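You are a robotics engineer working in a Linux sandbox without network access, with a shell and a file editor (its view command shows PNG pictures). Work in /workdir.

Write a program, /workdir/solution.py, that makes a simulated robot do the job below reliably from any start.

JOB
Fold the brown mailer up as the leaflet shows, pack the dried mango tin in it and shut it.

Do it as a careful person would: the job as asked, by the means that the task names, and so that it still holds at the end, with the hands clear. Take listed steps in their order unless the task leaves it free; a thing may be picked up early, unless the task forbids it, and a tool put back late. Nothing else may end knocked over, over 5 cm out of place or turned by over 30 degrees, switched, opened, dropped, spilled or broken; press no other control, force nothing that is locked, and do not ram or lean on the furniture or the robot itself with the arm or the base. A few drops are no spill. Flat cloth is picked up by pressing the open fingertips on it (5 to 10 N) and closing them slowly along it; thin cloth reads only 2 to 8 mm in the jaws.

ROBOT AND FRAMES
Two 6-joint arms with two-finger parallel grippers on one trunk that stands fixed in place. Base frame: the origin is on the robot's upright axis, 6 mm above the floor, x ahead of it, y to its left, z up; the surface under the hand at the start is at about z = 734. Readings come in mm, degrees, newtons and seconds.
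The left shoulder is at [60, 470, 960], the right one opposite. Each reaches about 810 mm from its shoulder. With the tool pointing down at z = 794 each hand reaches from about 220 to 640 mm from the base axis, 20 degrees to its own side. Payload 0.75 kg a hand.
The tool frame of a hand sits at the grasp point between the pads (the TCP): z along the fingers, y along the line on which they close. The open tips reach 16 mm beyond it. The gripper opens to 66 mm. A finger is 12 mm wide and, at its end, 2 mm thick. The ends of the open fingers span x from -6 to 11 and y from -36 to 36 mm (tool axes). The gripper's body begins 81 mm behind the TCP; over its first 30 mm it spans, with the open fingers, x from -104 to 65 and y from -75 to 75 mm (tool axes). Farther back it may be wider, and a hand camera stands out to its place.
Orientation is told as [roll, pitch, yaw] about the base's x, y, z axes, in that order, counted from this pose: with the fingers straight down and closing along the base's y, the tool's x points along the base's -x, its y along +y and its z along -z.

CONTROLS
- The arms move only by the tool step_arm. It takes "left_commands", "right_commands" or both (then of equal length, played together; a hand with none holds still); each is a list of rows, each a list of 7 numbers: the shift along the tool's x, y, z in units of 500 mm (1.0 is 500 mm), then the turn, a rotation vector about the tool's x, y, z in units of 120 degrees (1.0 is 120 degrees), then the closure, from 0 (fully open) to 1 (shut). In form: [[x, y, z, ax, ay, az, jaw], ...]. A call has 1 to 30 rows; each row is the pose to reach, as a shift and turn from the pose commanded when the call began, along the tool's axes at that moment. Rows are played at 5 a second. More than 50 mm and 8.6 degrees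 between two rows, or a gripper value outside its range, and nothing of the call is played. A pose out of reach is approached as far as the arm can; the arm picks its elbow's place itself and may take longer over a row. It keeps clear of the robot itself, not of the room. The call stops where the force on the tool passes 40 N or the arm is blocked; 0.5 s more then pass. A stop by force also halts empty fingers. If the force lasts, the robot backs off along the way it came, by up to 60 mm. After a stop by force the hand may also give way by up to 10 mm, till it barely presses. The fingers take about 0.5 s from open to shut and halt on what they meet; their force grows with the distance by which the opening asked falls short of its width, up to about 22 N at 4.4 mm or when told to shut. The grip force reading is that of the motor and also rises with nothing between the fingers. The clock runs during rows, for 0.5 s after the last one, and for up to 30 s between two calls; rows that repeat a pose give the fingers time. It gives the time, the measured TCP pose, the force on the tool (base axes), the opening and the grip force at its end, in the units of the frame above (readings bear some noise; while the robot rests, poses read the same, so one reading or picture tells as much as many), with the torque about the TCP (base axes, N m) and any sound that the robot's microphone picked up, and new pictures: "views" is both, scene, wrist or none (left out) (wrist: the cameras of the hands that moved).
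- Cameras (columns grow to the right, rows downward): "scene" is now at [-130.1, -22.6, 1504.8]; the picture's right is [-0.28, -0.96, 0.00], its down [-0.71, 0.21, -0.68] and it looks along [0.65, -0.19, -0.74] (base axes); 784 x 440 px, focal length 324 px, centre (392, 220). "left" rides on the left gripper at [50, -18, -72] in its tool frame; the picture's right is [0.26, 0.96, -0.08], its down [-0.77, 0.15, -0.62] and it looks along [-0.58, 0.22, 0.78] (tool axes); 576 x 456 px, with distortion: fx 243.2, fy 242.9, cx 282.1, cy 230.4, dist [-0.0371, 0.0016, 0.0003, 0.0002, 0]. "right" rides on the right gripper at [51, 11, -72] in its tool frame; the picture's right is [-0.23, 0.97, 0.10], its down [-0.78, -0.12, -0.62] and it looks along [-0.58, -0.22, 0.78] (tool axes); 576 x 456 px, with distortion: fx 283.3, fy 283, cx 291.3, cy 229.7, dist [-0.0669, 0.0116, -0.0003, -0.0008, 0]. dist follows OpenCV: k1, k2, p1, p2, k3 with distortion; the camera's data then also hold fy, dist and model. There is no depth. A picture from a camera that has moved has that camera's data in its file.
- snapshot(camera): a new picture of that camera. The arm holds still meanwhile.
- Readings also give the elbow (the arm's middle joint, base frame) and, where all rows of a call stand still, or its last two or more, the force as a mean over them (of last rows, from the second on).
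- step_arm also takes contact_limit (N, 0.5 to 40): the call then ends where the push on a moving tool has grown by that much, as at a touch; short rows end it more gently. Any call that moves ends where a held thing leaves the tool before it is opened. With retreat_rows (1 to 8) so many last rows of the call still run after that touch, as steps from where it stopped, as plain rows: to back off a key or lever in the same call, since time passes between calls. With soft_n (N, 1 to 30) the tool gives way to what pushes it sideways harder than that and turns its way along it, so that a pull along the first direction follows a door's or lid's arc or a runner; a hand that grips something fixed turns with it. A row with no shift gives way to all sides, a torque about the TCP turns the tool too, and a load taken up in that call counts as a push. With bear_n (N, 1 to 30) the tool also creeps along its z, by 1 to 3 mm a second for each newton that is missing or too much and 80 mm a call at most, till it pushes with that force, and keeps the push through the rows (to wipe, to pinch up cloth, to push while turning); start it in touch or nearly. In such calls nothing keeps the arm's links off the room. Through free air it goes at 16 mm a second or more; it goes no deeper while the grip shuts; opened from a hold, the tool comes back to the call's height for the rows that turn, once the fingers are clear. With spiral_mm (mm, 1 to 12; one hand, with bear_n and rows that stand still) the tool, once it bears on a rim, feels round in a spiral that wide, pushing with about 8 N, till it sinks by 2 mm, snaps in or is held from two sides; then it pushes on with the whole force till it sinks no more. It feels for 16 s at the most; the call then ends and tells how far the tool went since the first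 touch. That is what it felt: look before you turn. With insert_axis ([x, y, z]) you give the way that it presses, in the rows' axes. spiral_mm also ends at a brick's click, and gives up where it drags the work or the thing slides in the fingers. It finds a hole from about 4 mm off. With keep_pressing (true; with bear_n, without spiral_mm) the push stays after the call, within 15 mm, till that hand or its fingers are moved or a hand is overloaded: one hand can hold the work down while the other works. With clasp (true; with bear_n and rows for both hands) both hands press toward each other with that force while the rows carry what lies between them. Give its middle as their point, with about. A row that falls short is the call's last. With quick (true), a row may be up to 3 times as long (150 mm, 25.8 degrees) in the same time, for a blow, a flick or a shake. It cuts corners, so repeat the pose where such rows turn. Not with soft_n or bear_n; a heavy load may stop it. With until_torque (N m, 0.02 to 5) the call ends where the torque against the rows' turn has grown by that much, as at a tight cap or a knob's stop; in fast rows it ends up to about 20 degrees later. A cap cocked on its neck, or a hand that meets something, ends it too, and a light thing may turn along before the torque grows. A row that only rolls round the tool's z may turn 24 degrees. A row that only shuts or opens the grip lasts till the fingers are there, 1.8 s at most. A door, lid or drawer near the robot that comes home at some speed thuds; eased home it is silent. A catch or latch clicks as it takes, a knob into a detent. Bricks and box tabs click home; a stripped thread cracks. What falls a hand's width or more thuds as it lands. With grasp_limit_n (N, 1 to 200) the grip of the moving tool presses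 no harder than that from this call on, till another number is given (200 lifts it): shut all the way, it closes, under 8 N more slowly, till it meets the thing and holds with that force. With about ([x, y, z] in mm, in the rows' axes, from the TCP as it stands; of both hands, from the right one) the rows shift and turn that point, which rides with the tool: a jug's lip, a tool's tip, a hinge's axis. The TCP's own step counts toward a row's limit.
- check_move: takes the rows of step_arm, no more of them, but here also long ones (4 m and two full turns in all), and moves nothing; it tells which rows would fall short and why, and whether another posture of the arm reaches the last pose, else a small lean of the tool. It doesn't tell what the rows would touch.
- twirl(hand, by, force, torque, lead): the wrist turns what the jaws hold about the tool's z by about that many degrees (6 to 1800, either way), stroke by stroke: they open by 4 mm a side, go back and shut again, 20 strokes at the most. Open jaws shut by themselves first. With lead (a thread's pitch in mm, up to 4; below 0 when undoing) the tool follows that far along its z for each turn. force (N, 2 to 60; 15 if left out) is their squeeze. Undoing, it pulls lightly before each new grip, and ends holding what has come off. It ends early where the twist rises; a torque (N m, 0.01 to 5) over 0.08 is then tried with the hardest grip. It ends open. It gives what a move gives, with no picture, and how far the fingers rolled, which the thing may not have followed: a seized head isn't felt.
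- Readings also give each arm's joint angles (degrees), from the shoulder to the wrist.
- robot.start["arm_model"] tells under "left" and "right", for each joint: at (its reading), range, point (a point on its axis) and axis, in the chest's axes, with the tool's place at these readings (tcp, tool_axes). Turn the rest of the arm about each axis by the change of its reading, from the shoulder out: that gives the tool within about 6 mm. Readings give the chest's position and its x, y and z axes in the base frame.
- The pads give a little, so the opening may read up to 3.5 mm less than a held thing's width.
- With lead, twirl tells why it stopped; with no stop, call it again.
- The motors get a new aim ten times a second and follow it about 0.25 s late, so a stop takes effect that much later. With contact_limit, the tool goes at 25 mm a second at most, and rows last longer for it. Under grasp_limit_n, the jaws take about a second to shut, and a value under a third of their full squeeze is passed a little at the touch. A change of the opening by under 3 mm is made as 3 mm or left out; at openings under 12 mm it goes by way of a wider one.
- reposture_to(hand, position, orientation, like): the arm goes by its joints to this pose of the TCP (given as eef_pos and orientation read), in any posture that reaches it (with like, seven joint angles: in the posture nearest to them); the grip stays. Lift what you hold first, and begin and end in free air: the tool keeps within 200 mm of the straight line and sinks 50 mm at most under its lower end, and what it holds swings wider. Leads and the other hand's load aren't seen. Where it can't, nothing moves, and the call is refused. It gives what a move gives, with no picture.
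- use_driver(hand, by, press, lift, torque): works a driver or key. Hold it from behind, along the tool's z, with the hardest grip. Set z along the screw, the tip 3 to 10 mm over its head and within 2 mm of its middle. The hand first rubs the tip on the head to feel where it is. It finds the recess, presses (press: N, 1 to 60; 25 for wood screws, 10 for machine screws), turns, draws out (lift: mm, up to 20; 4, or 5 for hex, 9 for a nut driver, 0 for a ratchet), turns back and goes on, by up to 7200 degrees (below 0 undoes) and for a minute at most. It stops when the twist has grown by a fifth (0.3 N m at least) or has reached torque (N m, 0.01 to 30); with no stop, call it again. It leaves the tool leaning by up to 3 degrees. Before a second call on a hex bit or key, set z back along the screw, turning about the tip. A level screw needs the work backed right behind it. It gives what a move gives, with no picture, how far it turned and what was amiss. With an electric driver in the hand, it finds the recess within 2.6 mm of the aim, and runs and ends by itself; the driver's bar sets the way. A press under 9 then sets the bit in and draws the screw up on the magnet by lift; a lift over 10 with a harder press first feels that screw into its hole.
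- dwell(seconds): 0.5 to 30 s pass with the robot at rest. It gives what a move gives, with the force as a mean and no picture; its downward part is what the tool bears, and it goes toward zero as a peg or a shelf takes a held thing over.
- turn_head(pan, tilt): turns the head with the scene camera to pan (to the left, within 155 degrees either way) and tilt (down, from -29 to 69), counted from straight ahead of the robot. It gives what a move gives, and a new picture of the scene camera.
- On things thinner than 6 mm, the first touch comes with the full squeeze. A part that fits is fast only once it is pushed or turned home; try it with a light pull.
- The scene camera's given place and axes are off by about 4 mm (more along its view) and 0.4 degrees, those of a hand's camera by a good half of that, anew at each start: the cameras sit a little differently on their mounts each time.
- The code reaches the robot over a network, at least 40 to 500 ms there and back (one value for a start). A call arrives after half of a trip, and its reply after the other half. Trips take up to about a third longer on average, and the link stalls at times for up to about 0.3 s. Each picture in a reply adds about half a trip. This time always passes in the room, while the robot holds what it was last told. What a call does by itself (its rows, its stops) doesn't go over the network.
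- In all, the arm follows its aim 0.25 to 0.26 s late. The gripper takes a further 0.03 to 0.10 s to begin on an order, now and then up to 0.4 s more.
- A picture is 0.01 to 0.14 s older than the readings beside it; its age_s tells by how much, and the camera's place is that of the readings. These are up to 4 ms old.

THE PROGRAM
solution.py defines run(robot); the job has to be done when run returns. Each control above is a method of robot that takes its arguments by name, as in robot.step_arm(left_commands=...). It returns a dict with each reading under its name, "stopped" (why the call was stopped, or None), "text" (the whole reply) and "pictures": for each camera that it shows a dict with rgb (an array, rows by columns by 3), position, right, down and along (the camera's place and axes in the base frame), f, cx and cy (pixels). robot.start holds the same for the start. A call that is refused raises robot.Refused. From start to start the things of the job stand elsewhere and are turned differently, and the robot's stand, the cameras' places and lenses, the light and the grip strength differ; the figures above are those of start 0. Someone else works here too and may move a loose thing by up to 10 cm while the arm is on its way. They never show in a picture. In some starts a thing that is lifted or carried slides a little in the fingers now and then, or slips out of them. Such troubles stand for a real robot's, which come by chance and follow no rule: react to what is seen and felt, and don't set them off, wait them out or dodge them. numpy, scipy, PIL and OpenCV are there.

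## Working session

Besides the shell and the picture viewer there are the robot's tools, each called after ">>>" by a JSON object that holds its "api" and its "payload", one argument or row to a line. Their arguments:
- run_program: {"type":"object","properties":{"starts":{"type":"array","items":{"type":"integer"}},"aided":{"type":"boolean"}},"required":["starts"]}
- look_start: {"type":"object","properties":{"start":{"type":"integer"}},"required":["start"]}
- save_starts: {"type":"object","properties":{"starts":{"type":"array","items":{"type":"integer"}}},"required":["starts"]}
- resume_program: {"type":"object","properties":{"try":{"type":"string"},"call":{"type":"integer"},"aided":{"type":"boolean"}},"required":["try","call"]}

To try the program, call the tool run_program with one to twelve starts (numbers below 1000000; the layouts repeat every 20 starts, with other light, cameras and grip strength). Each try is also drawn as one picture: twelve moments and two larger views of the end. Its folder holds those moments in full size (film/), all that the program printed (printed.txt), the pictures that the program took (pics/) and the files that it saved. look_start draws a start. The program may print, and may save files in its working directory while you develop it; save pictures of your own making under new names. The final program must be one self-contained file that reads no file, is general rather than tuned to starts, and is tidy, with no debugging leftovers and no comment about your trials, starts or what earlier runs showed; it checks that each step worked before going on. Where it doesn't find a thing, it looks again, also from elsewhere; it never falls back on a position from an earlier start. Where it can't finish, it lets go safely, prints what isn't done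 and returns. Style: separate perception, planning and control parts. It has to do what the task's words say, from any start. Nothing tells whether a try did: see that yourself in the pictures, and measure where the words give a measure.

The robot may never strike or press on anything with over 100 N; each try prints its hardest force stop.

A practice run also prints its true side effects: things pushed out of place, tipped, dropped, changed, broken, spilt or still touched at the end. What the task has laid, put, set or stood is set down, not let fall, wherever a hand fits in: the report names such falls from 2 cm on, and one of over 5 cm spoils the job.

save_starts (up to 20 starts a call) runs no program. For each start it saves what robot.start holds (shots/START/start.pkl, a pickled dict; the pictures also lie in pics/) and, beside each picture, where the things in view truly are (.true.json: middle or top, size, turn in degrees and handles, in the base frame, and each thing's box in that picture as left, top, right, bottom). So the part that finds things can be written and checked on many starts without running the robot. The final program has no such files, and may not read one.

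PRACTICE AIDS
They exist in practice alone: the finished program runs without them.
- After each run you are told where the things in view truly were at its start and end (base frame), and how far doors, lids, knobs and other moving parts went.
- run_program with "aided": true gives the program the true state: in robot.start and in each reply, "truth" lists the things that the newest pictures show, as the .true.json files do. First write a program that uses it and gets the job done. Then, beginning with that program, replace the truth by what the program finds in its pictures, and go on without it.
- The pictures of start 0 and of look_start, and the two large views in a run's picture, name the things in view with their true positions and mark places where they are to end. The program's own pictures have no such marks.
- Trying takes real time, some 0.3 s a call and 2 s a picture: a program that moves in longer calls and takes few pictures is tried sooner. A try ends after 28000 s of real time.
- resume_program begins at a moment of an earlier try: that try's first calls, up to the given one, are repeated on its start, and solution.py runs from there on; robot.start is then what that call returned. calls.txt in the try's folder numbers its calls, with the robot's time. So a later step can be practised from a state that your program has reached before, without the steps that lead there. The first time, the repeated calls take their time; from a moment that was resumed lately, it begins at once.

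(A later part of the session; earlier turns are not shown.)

```bash
cd /workdir && sed -n 1,330p src/70_job.py
```

```text
# ======================================================================================
# The job
# ======================================================================================
ATTEMPTS = 12
VIEWPOINTS = [(0, 52, 0), (-25, 48, 90), (25, 48, -30), (0, 60, 160)]  # pan, tilt, how far the hands reach ahead
LID_CLEAR, WING_SQUARE = 17., 83.

Step = namedtuple('Step', 'name action outcome trials', defaults=({}, None))
Step.__doc__ = 'A piece of work, the angles that it should leave creases at, and the poses that it needs room for.'


def lid_height(mailer):
    return Hinge(mailer, 'tuck', 0).centre[2]


def locked_side(side):
    """The creases that are held square once this side's tabs sit in their slots."""
    names = [(name, side) for name in ('front ear', 'back ear', 'outer', 'top', 'inner')]
    return dict.fromkeys(['front', 'back'] + names, 90)


def called(part, side):
    return f'the {"left" if side < 0 else "right"} {part}'


class Job:
    """The steps of the job, and the loop that picks the next one from what is seen."""

    def __init__(self, robot):
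        self.robot, self.belief = robot, Belief()
        self.arms, self.eyes, self.plan = Arms(robot, self.belief), Eyes(self.belief), Planner(self.belief)
        self.locked, self.parked, self.crosswise = set(), False, None
        self.wing_goals = dict.fromkeys((-1, 1), WING_SQUARE)

    @property
    def mailer(self):
        return self.belief.mailer

    # ---------------------------------------------------------------- getting about

    def travel(self, goals, mailer=None):
        """Swing the hands to these poses, round the mailer, the tin and each other."""
        routes, things = {}, [self.plan.tin_points(), (mailer or self.mailer).surface()]
        for hand, goal in goals.items():
            other = OTHER[hand]
            obstacles = np.vstack([body(other, goals.get(other, self.arms.aim(other)))] + things)
            poses = self.plan.route(hand, self.arms.aim(hand), goal, obstacles)
            routes[hand] = [(self.arms.joints(hand, pose), pose.gap) for pose in poses]
        self.arms.swing(routes)

    def make_way(self, hand, poses):
        """Send the other hand to rest if this one would come near it in these poses."""
        other = OTHER[hand]
        if min(SIDE[hand] * (pose.p - self.arms.aim(other).p)[1] for pose in poses) < 165:
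            self.travel({other: rest_pose(other)})

    def follow(self, paths, **options):
        """Move along paths that are given in the mailer's frame."""
        mailer = self.mailer
        self.arms.move({hand: [in_world(pose, mailer) for pose in path] for hand, path in paths.items()}, **options)

    def work(self, hand, path, holder, **options):
        """One hand follows a path while the other holds the mailer."""
        self.follow({hand: path, OTHER[hand]: braced(holder, path)}, **options)

    def approach(self, poses):
        """Travel to poses near the mailer, and see that it still lies where it did."""
        before = self.mailer
        self.travel({hand: in_world(pose, before) for hand, pose in poses.items()})
        self.look()
        if norm((self.mailer.state - before.state)[:4] * [1, 1, 0, 3]) > 20:
            raise Setback('the mailer has been moved')

    def touch_down(self, poses):
        self.approach({hand: shifted(pose, HOVER * Z) for hand, pose in poses.items()})
        self.arms.land({hand: in_world(pose, self.mailer) for hand, pose in poses.items()})
        self.follow({hand: [pose._replace(push=pose.push / 2), pose] for hand, pose in poses.items()})

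    def lift_off(self, hands, height=HOVER):
        self.arms.move({hand: [shifted(self.arms.aim(hand), rise * Z) for rise in (2, height)] for hand in hands})

    def back_off(self):
        """Let go, and draw the fingers out the way they point."""
        for hand in HANDS:
            pose = self.arms.actual(hand)
            if pose.p[2] < self.belief.x[2] + 135:
                free = pose._replace(gap=OPEN if pose.gap > 1 else 0)
                clear = shifted(free, 15 * Z - 50 * pose.R[:, 2])
                with suppress(Setback):
                    self.arms.move({hand: [free, clear]}, stride=12, grasp_limit_n=200)

    def rest(self):
        self.travel({hand: rest_pose(hand) for hand in HANDS})

    # ---------------------------------------------------------------- looking

    def look(self, outcome=None):
        return self.eyes.track(self.arms.pictures(), outcome or {})

    def search(self, find):
        """With the hands drawn back, look from one viewpoint after another till find succeeds on the pictures."""
        for k, (pan, tilt, ahead) in enumerate(VIEWPOINTS, 1):
            self.travel({hand: shifted(rest_pose(hand), ahead * X) for hand in HANDS})
            self.robot.turn_head(pan=pan, tilt=tilt)
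            try:
                return find(self.arms.pictures())
            except Setback:
                if k == len(VIEWPOINTS):
                    raise
            finally:
                if pan:
                    self.robot.turn_head(pan=0, tilt=VIEWPOINTS[0][1])

    def survey(self):
        self.rest()
        replies = [self.robot.start, self.arms.pictures()]
        for hand in HANDS:
            find_fingers(hand, self.belief, replies)
        self.search(self.eyes.survey)
        self.crosswise = self.plan.crosswise_station()

    def find_tin(self):
        if not self.eyes.finds_tin_at_tray(self.eyes.views(self.arms.pictures())):
            self.search(self.eyes.locate_tin)

    def inspect(self, before, outcome):
        """Bring both hands' cameras to bear on the mailer, and measure what a step has done to it."""
        hoped = self.mailer.bent(outcome)
        focus = hoped.world(BLANK_MIDDLE * (hoped['back'] < 40)) * [1, .7, 1]
        for _ in range(3):
            try:
                self.travel({hand: watch_pose(hand, focus) for hand in HANDS}, hoped)
                break
            except Setback:
                self.back_off()
        self.belief.loosen(4, 2, 3)
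        for side in self.locked:
            self.belief.expect(locked_side(side), .3)
        try:
            self.look(outcome)
        except Setback:
            self.belief.expect({name: before[name] for name in outcome}, 6)
            self.belief.loosen(10, 5, 8)
            self.search(partial(self.eyes.track, outcome=outcome, reaches=(30, 120, 270)))

    # ---------------------------------------------------------------- the flat blank

    def drag_blank(self):
        """Press the fingertips on the blank and slide it one stroke toward where it is to be worked on."""
        spots, states = self.plan.drag(self.crosswise)
        own = self.mailer.unplaced()
        self.touch_down({hand: Pose(spot, self.mailer.axes.T @ drag_pose(hand, own, spot).R, 0, -12 * Z)
                         for hand, spot in spots.items()})
        self.arms.move(drag_paths(spots, [self.mailer.placed(*state.place) for state in states]), stride=15)
        self.belief.reset([0, 1, 3], states[-1].place, [8, 8, 4])
        self.lift_off(spots)

    def prise_lid(self):
        """With the other hand holding the blank down, prise the flat lid up so that it stays off the table."""
        hand = hand_at(self.mailer, Y)
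        for attempt, (lean, force) in enumerate(((18, 8), (22, 8), (14, 9), (20, 10))):
            slide, lift, leave = prise_paths(hand, lean, force)
            if attempt:
                self.touch_down({hand: slide[0]})
                holder = in_mailer(self.arms.aim(OTHER[hand]), self.mailer)
            else:
                holder = self.plan.holder(OTHER[hand], [(0, 10)], [self.mailer], slide + lift[-1:])
                self.touch_down({hand: slide[0], OTHER[hand]: holder})
            for path, stride in ((slide[1:], 3), (lift, 10), (leave, 25)):
                self.work(hand, path, holder, stride=stride)
            self.belief.loosen(5, 2)
            self.look(LID_UP)
            if lid_height(self.mailer) > LID_CLEAR:
                break
        self.lift_off(HANDS)

    def bend_lid(self):
        """Bend the lid up by its tuck, which is creased or juts out beyond the table."""
        hand = hand_at(self.mailer, Y)
        path = bending_path(hand, self.mailer, *((186, -9) if self.mailer['tuck'] < 30 else (148, 3)))
        holder = self.plan.holder(OTHER[hand], [(0, 10)], [self.mailer], path)
        self.travel({hand: in_world(shifted(path[0], 25 * Z), self.mailer)})
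        self.touch_down({OTHER[hand]: holder})
        self.work(hand, path, holder, stride=6)
        self.lift_off([OTHER[hand]])

    def crease_tuck(self):
        """Reach under the tuck, press the lid flat with the other hand, and bend the tuck over."""
        flat = self.mailer.bent({'back': 0, 'lid': 0})
        hinge = Hinge(flat, 'tuck', 0)
        hand = hand_at(self.mailer, Y)
        fold = fold_path(hand, hinge, 33, 25, 125, gap=40)
        holder = self.plan.holder(OTHER[hand], [LID_MIDDLE[:2]], [flat.bent({'tuck': 125})], fold[::2])
        self.approach({hand: spatula(hand, Y, hinge.at(65, 15)), OTHER[hand]: shifted(holder, 50 * Z)})
        self.follow({hand: [spatula(hand, Y, hinge.at(radius, 0) + 7 * Z) for radius in (60, 32)]}, stride=12)
        self.follow({OTHER[hand]: [shifted(holder, 0), holder]}, stride=10)
        self.work(hand, fold, holder, stride=4)
        self.work(hand, [spatula(hand, Y, hinge.at(33, 80, 2)), spatula(hand, Y, hinge.at(70, 25))], holder)
        self.lift_off([OTHER[hand]], 50)

    def raise_walls(self):
        """Get a hand behind the front wall and one behind the back wall, and bend both inward against each other."""
        hinges = [Hinge(FLAT, name, 24) for name in ('front', 'back')]
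        walls = [(hand_at(self.mailer, hinge.out), hinge) for hinge in hinges]
        if self.mailer['back'] < 40:
            self.lift_front_wall(*walls[0])
            self.lift_back_wall(*walls[1])
        else:
            self.approach({hand: spatula(hand, hinge.out, hinge.at(110, 15), AJAR) for hand, hinge in walls})
            self.follow({hand: fold_path(hand, hinge, WALL_RADIUS, 60, EARS_TOUCH) for hand, hinge in walls},
                        stride=3.5)
        for _ in range(3):
            with suppress(Setback):
                self.follow({hand: overfold_path(hand, hinge) for hand, hinge in walls}, stride=2, pause=8)
                break
        self.follow({hand: release_path(hand, hinge) for hand, hinge in walls})

    def lift_front_wall(self, hand, hinge):
        """The other hand presses the raised lid, which rocks the front off the table, and then holds the floor."""
        other, path = OTHER[hand], front_wall_path(hand, hinge)
        states = [self.mailer.bent({'front': angle}) for angle in (90, 140)]
        holder = self.plan.holder(other, [(24, 18)], states, path[::2])
        self.travel({hand: in_world(shifted(path[0], 12 * Z), self.mailer)})
        seesaw = self.plan.holder(other, [(24, 128)], [self.mailer], path[:1])
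        self.touch_down({other: seesaw})
        self.follow({hand: path[:2]}, stride=6)
        self.follow({other: [shifted(seesaw, 30 * Z), shifted(holder, HOVER * Z), shifted(holder, 0), holder]},
                    stride=12)
        self.work(hand, path[2:], holder, stride=3.5)
        self.look({'front': EARS_TOUCH})
        if self.mailer['front'] < 60:
            raise Setback('the front wall does not follow the finger')
        self.belief.expect({'front': EARS_TOUCH}, 3)
        self.lift_off([other])

    def lift_back_wall(self, hand, hinge):
        """Work under the lid to the back wall and bend it up, while the other hand keeps the front wall down."""
        path = chain_path(hand, self.mailer)
        self.travel({hand: in_world(shifted(path[0], HOVER * Z), self.mailer)})
        self.follow({hand: path}, stride=10)
        self.belief.expect({'front': 141, 'back': 98, 'lid': 10}, 4.5)
        self.belief.expect({('front ear', side): -12 for side in (-1, 1)}, 4.5)
        self.belief.loosen(8, 3)
        self.look()
        self.follow({hand: fold_path(hand, hinge, WALL_RADIUS, 100, EARS_TOUCH)}, stride=3.5)

    # ---------------------------------------------------------------- the tray

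    def pinch_front(self, hand, lean):
        self.approach({hand: shifted(wall_pinch(hand, self.mailer, lean), 45 * Z)._replace(gap=40)})
        pinch = wall_pinch(hand, self.mailer, lean)
        self.follow({hand: [pinch._replace(gap=40), pinch]}, stride=10, pause=2)
        if not .5 < self.arms.actual(hand).gap < 6:
            raise Setback('the front wall is not in the fingers')
        return pinch

    def place_tray(self, goal):
        """Slide and turn the mailer by its front wall."""
        def grips(hand, lean):
            pinch, start = wall_pinch(hand, self.mailer, lean), self.mailer
            return [in_world(pinch, start.placed(*(start.origin + (goal.origin - start.origin) * share)[:2],
                                                 start.yaw + wrap(goal.yaw - start.yaw) * share))
                    for share in np.linspace(0, 1, 7)]

        hand, lean = min(product(HANDS, (10, 0, 20, -10)), key=lambda way: self.plan.effort(way[0], grips(*way)))
        self.make_way(hand, grips(hand, lean))
        self.pinch_front(hand, lean)
        path = grips(hand, lean)
        self.arms.move({hand: path + [path[-1]._replace(gap=40)]}, stride=10, twist=4)
        self.lift_off([hand], 45)
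        self.belief.reset([0, 1, 3], goal.place, [8, 8, 4])

    def turn_tray(self):
        facing = self.mailer.placed(0, 0, -90)
        self.place_tray(self.plan.station(facing, partial(ear_trials, EARS[0]), self.plan.tin_points())[1])

    def fold_ear(self, ear):
        hand = hand_at(self.mailer, ear[1] * X)
        path = ear_path(hand, self.mailer, ear)
        holder = self.plan.holder(OTHER[hand], [(-25 * ear[1], -10)], [self.mailer], path[-3:])
        self.travel({hand: in_world(path[0], self.mailer)})
        self.touch_down({OTHER[hand]: holder})
        *sweep, leave = ear_path(hand, self.mailer, ear)
        self.work(hand, sweep, holder, stride=5)
        self.work(hand, [leave], holder, stride=10)
        self.lift_off([OTHER[hand]], 60)

    def loosen_side(self, side):
        """Tilt the tray by its front wall, so that a finger gets under a side that lies flat on the table."""
        hand = hand_at(self.mailer, side * X)
        other, path = OTHER[hand], loosen_path(hand, side)
        self.travel({hand: in_world(shifted(path[0], 10 * Z), self.mailer)})
        pinch = self.pinch_front(other, 10)
        holder = pinch._replace(push=-HOLD * Z)
        self.follow({other: [tilted(pinch, side)], hand: path[:1]}, stride=8)
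        self.follow({hand: path[1:2]}, stride=10)
        self.follow({other: [pinch, holder], hand: path[1:3]}, stride=8)
        self.work(hand, path[3:], holder, stride=6)
        self.follow({other: [pinch, pinch._replace(gap=40)]})
        self.lift_off([other], 45)

    def roll_side(self, side):
        """Roll a side over its ears, while the other hand holds the back wall upright by the opposite ear."""
        hand = hand_at(self.mailer, side * X)
        other = OTHER[hand]
        self.approach({hand: shifted(standing_path(hand, self.mailer, side)[0], 10 * Z),
                       other: clamp_path(other, self.mailer, -side)[0]})
        *clamp, firm, easy, free, away = [in_world(pose, self.mailer) for pose in clamp_path(other, self.mailer, -side)]
        self.arms.move({other: clamp[:3]}, stride=8, pause=2)
        self.arms.move({other: clamp[3:] + [firm]}, stride=5)
        self.belief.loosen(5, 4)
        self.look({'back': 91})
        tip, roll, rock, stroke, leave = rolling_paths(hand, side)
        self.arms.clicks = 0
        self.work(hand, standing_path(hand, self.mailer, side), in_mailer(firm, self.mailer), stride=7)
        self.work(hand, tip, in_mailer(firm, self.mailer), stride=4, twist=3)
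        self.arms.move({other: [easy]})
        tipped = {('outer', side): 87, ('top', side): 76, ('inner', side): self.mailer['inner', side] + 8}
        self.belief.expect({('front ear', side): 89, ('back ear', side): 89}, 1.5)
        self.belief.expect(tipped, 4.5)
        self.belief.loosen(10, 7)
        self.look()
        for path in (roll, rock, rock):
            self.work(hand, path, in_mailer(easy, self.mailer), stride=4, twist=3, pause=2)
            if closed := 7 < self.arms.actual(hand).gap < 11:
                break
        if closed:
            self.follow({hand: stroke}, stride=1.5, grasp_limit_n=10)
```

```bash
cd /workdir && cat src/50_plan.py; cat src/10_base.py
```

```text
# ======================================================================================
# Planning: the paths of the fingers, in the mailer's own frame
# ======================================================================================
HOLD, FEEL, CREASE_TORQUE = 20., 4., 1.3
HOVER, AJAR = 25., 7.
WALL_RADIUS, EARS_TOUCH, WING_CREASED = 38., 136., 55.
EARS = [(ear, side) for side in (1, -1) for ear in ('front ear', 'back ear')]
LID_UP = {'back': 7, 'lid': 3}
WALLS_UP = {'front': 87, 'back': 77, 'lid': -12, 'tuck': 50, **dict(zip(EARS, (-12, -4) * 2))}


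def attitude(hand, heading=0., lean=0., back=0., spin=0.):
    """Tool axes: leaning to the hand's own side and back toward the robot, then turned by heading."""
    s = SIDE[hand]
    return about(Z, heading) @ about(X, -s * lean) @ about(Y, -back) @ about(Z, -s * spin) * [-1, 1, -1]


def rest_pose(hand):
    return Pose(np.array([270, 370 * SIDE[hand], 975.]), attitude(hand, spin=70), OPEN)


def watch_pose(hand, focus):
    return Pose(np.array([max(focus[0] - 25, 290), focus[1] + 190 * SIDE[hand], focus[2] + 180]),
                attitude(hand, 0, 34, -3, 70), OPEN)


def hand_at(mailer, direction):
    """The hand on the side to which this direction of the mailer points."""
    return 'left' if (mailer.axes @ direction)[1] > 0 else 'right'


def in_world(pose, mailer):
    return Pose(mailer.world(pose.p), mailer.axes @ pose.R, pose.gap, mailer.axes @ pose.push)


def in_mailer(pose, mailer):
    return Pose(mailer.local(pose.p), mailer.axes.T @ pose.R, pose.gap, mailer.axes.T @ pose.push)


def shifted(pose, shift):
    return Pose(pose.p + shift, pose.R, pose.gap)


def tin_grip(hand, place, height, lean):
    """Across the tin's width, leaning along its length."""
    R = attitude(hand, place[2] - 90, lean, spin=90)
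    return Pose(np.r_[place[:2], height + 21] + 11 * R[:, 2], R, OPEN)


def tray_grip(hand, mailer, flip, lean):
    return in_mailer(tin_grip(hand, mailer.place + flip * Z, mailer.origin[2], lean), mailer)


class Hinge:
    """Polar coordinates round one crease, at some place along it."""

    def __init__(self, mailer, name, along):
        own, panel = mailer.unplaced(), PANELS[PANEL[name]]
        self.centre = own.locate(panel.parent, panel.pivot + along * abs(np.cross(panel.out, Z)))
        self.out, self.up = own.R[panel.parent] @ panel.out, own.R[panel.parent][:, 2]
        self.torque = CREASE_TORQUE * np.ptp(panel.outline @ np.cross(panel.out, Z)[:2])

    def radial(self, angle):
        return cos(angle) * self.out + sin(angle) * self.up

    def at(self, radius, angle, behind=0.):
        return self.centre + radius * self.radial(angle) - behind * self.radial(angle + 90)


def spatula(hand, out, tip, gap=OPEN, push=np.zeros(3), lean=54, back=0):
    """A hand that leans toward out, with the tip of its lower finger at tip."""
    R = attitude(hand, atan2(out[1], out[0]) - 90 * SIDE[hand], lean, back)
    return Pose(tip - SIDE[hand] * R[:, 1] * gap / 2, R, gap, push)


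def fold_pose(hand, hinge, radius, angle, gap=AJAR):
    """Push a flap round its crease, against its spring."""
    return spatula(hand, hinge.out, hinge.at(radius, angle, 2), gap, hinge.radial(angle + 90) * hinge.torque / radius)


def fold_path(hand, hinge, radius, first, last, count=None, gap=AJAR):
    angles = np.linspace(first, last, count or int(abs(last - first) / 15) + 2)
    return [fold_pose(hand, hinge, radius, angle, gap) for angle in angles]


def prise_paths(hand, lean, force):
    """Slide along the table against the end of the flat lid; lift it by friction; let go."""
    hinge, lever, arc = Hinge(FLAT, 'back', 0), 210, 160

    def pose(beyond, rise, inward=0., upward=0., lean=lean):
        angle = rise / lever / RAD
        return spatula(hand, Y, hinge.at(lever + beyond, angle), lean=lean,
                       push=upward * hinge.radial(angle + 90) - inward * hinge.radial(angle))

    lift = [pose(-5, 2 * share - 1, force, FEEL * (share - 1)) for share in np.linspace(.2, 1, 6) ** 2]
    lift += [pose(-5 - 2 * share, arc * share, force, hinge.torque / lever * min(4 * share, 1))
             for share in np.linspace(np.sqrt(2.5 / arc), 1, 9) ** 2]
    return [pose(9, 0, 0, -FEEL), pose(-5, -1, force, -FEEL)], lift, [pose(14, arc * .9), pose(16, 22, lean=54)]


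def bending_path(hand, mailer, reach, height):
    """Reach under the end of the lid at this height, and bend the lid up so that it stays off the table."""
    hinge = Hinge(mailer, 'back', 0)
    return ([spatula(hand, Y, hinge.at(reach + beyond, 0) + height * Z) for beyond in (60, 8)]
            + fold_path(hand, hinge, reach, 10, 40, gap=OPEN)
            + [spatula(hand, Y, hinge.at(reach + beyond, 7)) for beyond in (2, 75)])


def chain_path(hand, mailer):
    """Lift the end of the lid till the hand fits under it;
    then get down to its crease, where a push bends the back wall."""
    hinge, bends = Hinge(mailer, 'back', 14), ((63, 30), (60, 50), (54, 70), (WALL_RADIUS, 90))
    return ([spatula(hand, Y, hinge.at(radius, 0) + 5.5 * Z, AJAR) for radius in (195, 153)]
            + fold_path(hand, hinge, 148, 12, 76)
            + [spatula(hand, Y, hinge.at(radius, angle), AJAR) for radius, angle in ((108, 46), (72, 25))]
            + [fold_pose(hand, hinge, radius, angle) for radius, angle in bends])


def front_wall_path(hand, hinge):
    """Reach under the front wall and bend it inward till its ears touch the sides."""
    return ([spatula(hand, -Y, hinge.at(radius, 0) + 3 * Z) for radius in (70, 38)]
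            + fold_path(hand, hinge, 38, 12, 26, gap=OPEN)
            + fold_path(hand, hinge, 41, 45, 130, gap=40) + overfold_path(hand, hinge)[:1])


def overfold_path(hand, hinge):
    """Bend a wall far enough inward to spring back upright; toward the end its ears ride up on the side walls."""
    path = fold_path(hand, hinge, WALL_RADIUS, EARS_TOUCH, 150, 4)
    return [pose._replace(push=pose.push * load) for pose, load in zip(path, (1, 1.5, 1.8, 1.8))]


def release_path(hand, hinge):
    """Let a wall spring back, and come away from behind it."""
    return [spatula(hand, hinge.out, hinge.at(radius, angle, 3), AJAR)
            for radius, angle in ((37, 125), (37, 90), (60, 35), (110, 20))]


def wall_pinch(hand, mailer, lean=0):
    """Astride the top of the front wall."""
    top = Hinge(mailer, 'front', -45 * SIDE[hand]).at(54, mailer['front'])
    return Pose(top - 20 * Z, attitude(hand, 90, lean, spin=90), 0)


def tilted(pose, side):
    """Lift the mailer a little, one of its sides more than the other."""
    return Pose(pose.p + 15 * Z, about(Y, -3 * side) @ pose.R, pose.gap)


def ear_path(hand, mailer, ear):
    """Reach low behind an ear, sweep it far enough round to spring back square, and leave upward."""
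    hinge = Hinge(mailer, ear, 76 if ear[0] == 'back ear' else -76)
    out, rise, path = ear[1] * X, 40 * max(hinge.up[2] - cos(WALLS_UP['back']), 0), []
    for angle in np.linspace(mailer[ear] - 22 - rise, 162, 12):
        back = np.interp(angle, (30, 120), (0, 15) if ear[0] == 'back ear' else (18, 0))
        height = max(np.interp(angle, (0, 80, 160), (11, 16, 13)) + rise * sin(angle), 6)
        tip = np.r_[hinge.at(40, angle, 2 + 4 * abs(cos(angle)))[:2], height]
        path.append(spatula(hand, out, tip, AJAR, hinge.radial(angle + 90) * hinge.torque / 40, 48, back))
    entry = [shifted(path[0], (beyond + rise) * out + height * Z) for beyond, height in ((34, 30), (28, 0))]
    return entry + path + [shifted(path[-3], 50 * Z + 10 * out)]


def clamp_path(hand, mailer, side):
    """Pinch one back ear, bare or inside its wall, and push it down to draw the back wall upright; ease off; let go."""
    ear, first, path = PANEL['back ear', side], mailer['back'], []
    upright = FLAT.bent({'back': 90, ('back ear', side): 90})
    R = upright.R[ear].T @ attitude(hand, 90 - 90 * side - 90 * SIDE[hand], 0, 22, 180)
    for wall, rise, gap, down in ((0, 50, 36, 0), (0, 0, 36, 0), (0, 0, 0, 0), (88, 0, 0, 4), (88, 0, 0, 14),
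                                  (85, -3, 0, 0), (85, -3, 36, 0), (85, 55, 36, 0)):
        own = mailer.unplaced().bent({'back': max(wall, first)})
        path.append(Pose(own.locate(ear, [120 * side, 79, CARD / 2]) + rise * Z, own.R[ear] @ R, gap, -down * Z))
    return path


def loosen_path(hand, side):
    """Reach under a side that is held off the table, and bend it so that it stays off."""
    hinge, out = Hinge(FLAT, ('outer', side), -30), side * X
    path = [spatula(hand, out, hinge.at(radius, 0) + 5 * Z) for radius in (132, 96)]
    return path + fold_path(hand, hinge, 94, 14, 55, gap=OPEN) + [spatula(hand, out, hinge.at(135, 32))]


def standing_path(hand, mailer, side):
    """Stand a side up, by its far part while it is straight and by its outer wall once it is bent;
    then open the jaws so that the lower finger passes well outside its top creases."""
    hinge, out = Hinge(FLAT, ('outer', side), -20), side * X
    if mailer['top', side] + mailer['inner', side] > 30:
        path = fold_path(hand, hinge, 40, mailer['outer', side], 85)
        return [shifted(path[0], 45 * out)] + path + [spatula(hand, out, np.array([99 * side, -20, 40]), 25)]
    rim = Hinge(mailer, ('inner', side), 0).at(51, mailer['inner', side])[2]
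    return ([spatula(hand, out, hinge.at(radius, 0) + np.clip(rim - 20, 5, 13) * Z, AJAR) for radius in (135, 100)]
            + [fold_pose(hand, hinge, radius, angle) for radius, angle in ((90, 20), (82, 45), (78, 68), (70, 88))]
            + [spatula(hand, out, np.array([107 * side, -20, 44]), 42, -2 * out)])


def rolling_paths(hand, side):
    """Astride a standing side: tip its upper part over; roll that down and squeeze; rock it, should its tabs
    catch on the floor; stroke them into the slots; let go."""
    def astride(*rows):
        return [spatula(hand, side * X, np.array([u * side, v, z]), gap, -push * side * X - down * Z, lean, back)
                for u, v, z, gap, lean, back, push, down in rows]

    return (astride((92, -20, 37, 55, 54, 0, 3, 0), (92, -20, 30, 51, 32, 6, 3, 2), (92, -20, 30, 51, 32, 6, 1, 2)),
            astride((92, -18, 27, 45, 18, 12, 1, 2), (92, -15, 21, 42, 8, 17, .5, 2), (92, -14, 13, 34, 3, 17, 0, 2),
                    (92, -14, 12, 20, 2, 17, 0, 1), (88, -14, 12, 0, 0, 17, 0, 1)),
            astride((88, -14, 13, 0, 9, 17, 0, 0), (88, -14, 12, 0, 0, 17, 0, 1)),
            astride((88, -14, 11, 0, 0, 17, 0, 10), (88, -12, 6, 0, 0, 17, 0, 16)),
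            astride((100, -12, 9, 24, 0, 17, 0, 0), (112, -12, 11, OPEN, 0, 17, 0, 0),
                    (112, -20, 95, OPEN, 4, 17, 0, 0)))


def seat_path(hand, side):
    """Press on the inner edge of a rolled side's top with the back of a finger; its tip could wedge in the crease."""
    return [spatula(hand, side * X, np.array([72 * side, 0, z]), 0, -down * Z, 45, 10)
            for z, down in ((78, 0), (52, 8), (50, 27))]


def prop_path(hand, side):
    """Press on the floor, then straighten up till the side of the gripper props the lid."""
    spot, heading = np.array([4 * side, -10, CARD + 1]), 90 - 90 * side - 90 * SIDE[hand]
    return [Pose(spot, attitude(hand, heading, 20, back, 90), 0, -HOLD * Z) for back in (13, 0)]


def corner_path(hand, mailer, side):
    """Pinch a side wall near its front end, clear of the lid."""
    return [shifted(pose, 12 * Z - 56 * Y) for pose in clamp_path(hand, mailer, side)[:3]]


def wing_path(hand, mailer, side):
    """Reach behind a wing and sweep it round, following the lid as it gives way; then come back out.
    A wing that has sprung back too far is swept farther."""
    def pose(angle, radius, load):
        lid = min(mailer['lid'], np.interp(angle, (95, 160), (mailer['lid'], -30)))
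        hinge = Hinge(mailer.bent({'lid': lid}), ('wing', side), 165)
        push = load * hinge.radial(angle + 90) * hinge.torque / radius
        return spatula(hand, side * X, hinge.at(radius, angle, 2 + 5 * abs(cos(angle))), AJAR, push, 56,
                       np.interp(angle, (60, 140), (0, 12)))

    angles = np.linspace(mailer['wing', side] - 25, 160 if mailer['wing', side] < WING_CREASED else 170, 13)
    path = [pose(angle, np.interp(angle, (90, 160), (31, 35)), k > 0) for k, angle in enumerate(angles)]
    return [shifted(path[0], 35 * side * X)] + path, [pose(120, 34, 0), pose(80, 34, 0), pose(40, 60, 0)]


def packing_path(grip, side):
    """Take the tin low to the side of the tray, just over the wall, tilted clear of the lid and its wing,
    and down to the floor."""
    return [Pose(grip.p + [u * side, v, z], about(X, tilt) @ grip.R, 0, -down * Z) for u, v, z, tilt, down in (
        (185, -38, 16, 0, 0), (175, -38, 74, 13, 0), (20, -38, 74, 13, 0), (0, -12, 72, 13, 0), (0, -6, 35, 8, 0),
        (0, 0, 12, 2, 0), (0, 2, CARD, 0, 6))]


def carried(pose, last):
    """The tin's bottom and axes with the hand at pose, if it lies in the middle of the tray with the hand at last."""
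    axes = pose.R @ last.R.T
    return Pose(pose.p + axes @ (CARD * Z - last.p), axes)


def stray_grip(grip, pose):
    """A grip on the tin in the middle of the tray, carried over to where the tin lies."""
    (middle, home), (axes, _) = tin_frames([pose, 0 * pose])
    return Pose(middle + axes @ (grip.p + CARD * Z - home), axes @ grip.R, OPEN)


def lies_packed(pose):
    """Whether the tin lies flat in the tray, clear of where the wings and the tuck come down."""
    if pose is None or abs(pose[3]) > 8:
        return False
    u, v, _ = tin_corners(pose[:3], 0).T
    return abs(u).max() < 75 and v.min() > -46


def lies_against_wall(pose):
    """Whether the tin lies flat in the tray with no room for a finger at its side."""
    return abs(pose[3]) <= 8 and abs(pose[1]) > 14


def lid_pose(hand, tip, gap, tilt, lean, push=np.zeros(3)):
    """Jaws across the lid's creases, with the tip of the front finger at tip."""
    R = about(X, tilt)
    return Pose(tip + R[:, 1] * gap / 2, R @ attitude(hand, 90, lean, spin=90), gap, push)


def nudging_path(hand, pose):
    """Press on the tin's top and slide it to the middle of the tray."""
    start, goal = (np.r_[spot, CARD + TIN[2]] for spot in (pose[:2], (0, 0)))
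    return [lid_pose(hand, tip, 0, 10, 28, pull * unit(goal - start) - 6 * Z) for tip, pull in ((start, 0), (goal, 3))]


def shutting_path(hand, mailer):
    """Come down astride the lid's end so that one finger bends the tuck in; twist both down till the tuck is inside."""
    lids, tucks, gaps, downs, tilts, leans = np.array([
        (-40, mailer['tuck'], 55, 0, 6, 35), (-8, 80, 55, 2, 2, 30), (-3, 100, 50, 4, 2, 27), (4, 111, 35, 5, 8, 25),
        (16, 115, 34, 5, 20, 22), (30, 119, 33, 4, 28, 18), (45, 121, 34, 3, 30, 15), (58, 120, 36, 2, 33, 12),
        (70, 116, 38, 2, 38, 10)]).T
    path = [lid_pose(hand, Hinge(mailer.bent({'lid': lid}), 'tuck', -15 * SIDE[hand]).at(33, tuck, 2), gap,
                     np.interp(lid, lids, tilts), np.interp(lid, lids, leans), -down * Z)
            for lid, tuck, gap, down in zip(np.maximum(lids, mailer['lid']), tucks, gaps, downs)]
    return [shifted(path[0], 25 * Z)] + path


def pressing_path(hand):
    """Swing the front finger off the tuck while the other one presses the lid home."""
    rows = (-17, 77, 40, 22, 3), (-19, 71, 54, 6, 4), (-22, 57, 56, 0, 6), (-22, 55, 56, 0, 14)
    return [lid_pose(hand, np.array([-15 * SIDE[hand], v, z]) - about(X, tilt)[:, 1] * gap, gap, tilt, 12, -down * Z)
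            for v, z, gap, tilt, down in rows]


def braced(holder, path, share=.5):
    """The holding hand pushes back against a share of what the working hand pushes along the table."""
    return [holder._replace(push=holder.push - share * pose.push * [1, 1, 0]) for pose in path]
"""Fold the mailer, pack the tin and shut the lid.  Units: mm, degrees, newtons.

Parts: models (mailer, arms), perception, planning, control, and the job itself.
The job is a loop: see which step is the first one still undone, try it, and look at what came of it.
"""
import re
from collections import Counter, namedtuple
from contextlib import suppress
from copy import copy
from functools import lru_cache, partial
from itertools import product

import cv2
import numpy as np
from scipy.spatial.transform import Rotation

X, Y, Z = np.eye(3)
RAD = np.pi / 180
norm = np.linalg.norm


def sin(angle):
    return np.sin(np.radians(angle))


def cos(angle):
    return np.cos(np.radians(angle))


def atan2(y, x):
    return np.degrees(np.arctan2(y, x))


def acos(value):
    return np.degrees(np.arccos(np.clip(value, -1, 1)))


def wrap(angle, period=360):
    return (angle + period / 2) % period - period / 2


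def unit(vector):
    return vector / np.maximum(norm(vector, axis=-1, keepdims=True), 1e-9)


def dot(a, b):
    return (a * b).sum(-1)


def turn(vector):
    """Rotation matrices of rotation vectors."""
    vector = np.asarray(vector, float)
    return Rotation.from_rotvec(vector.reshape(-1, 3) * RAD).as_matrix().reshape(vector.shape + (3,))


def about(axis, angle):
    return turn(np.multiply.outer(angle, axis))


def turn_between(first, second):
    return Rotation.from_matrix(second @ first.T).as_rotvec() / RAD


def apply(matrix, vector):
    return (matrix @ np.asarray(vector, float)[..., None])[..., 0]


def grid(*axes):
    return np.stack(np.meshgrid(*axes, indexing='ij'), -1).reshape(-1, len(axes)).astype(float)


class Setback(Exception):
    """A step did not go as planned; it may be tried again."""
```

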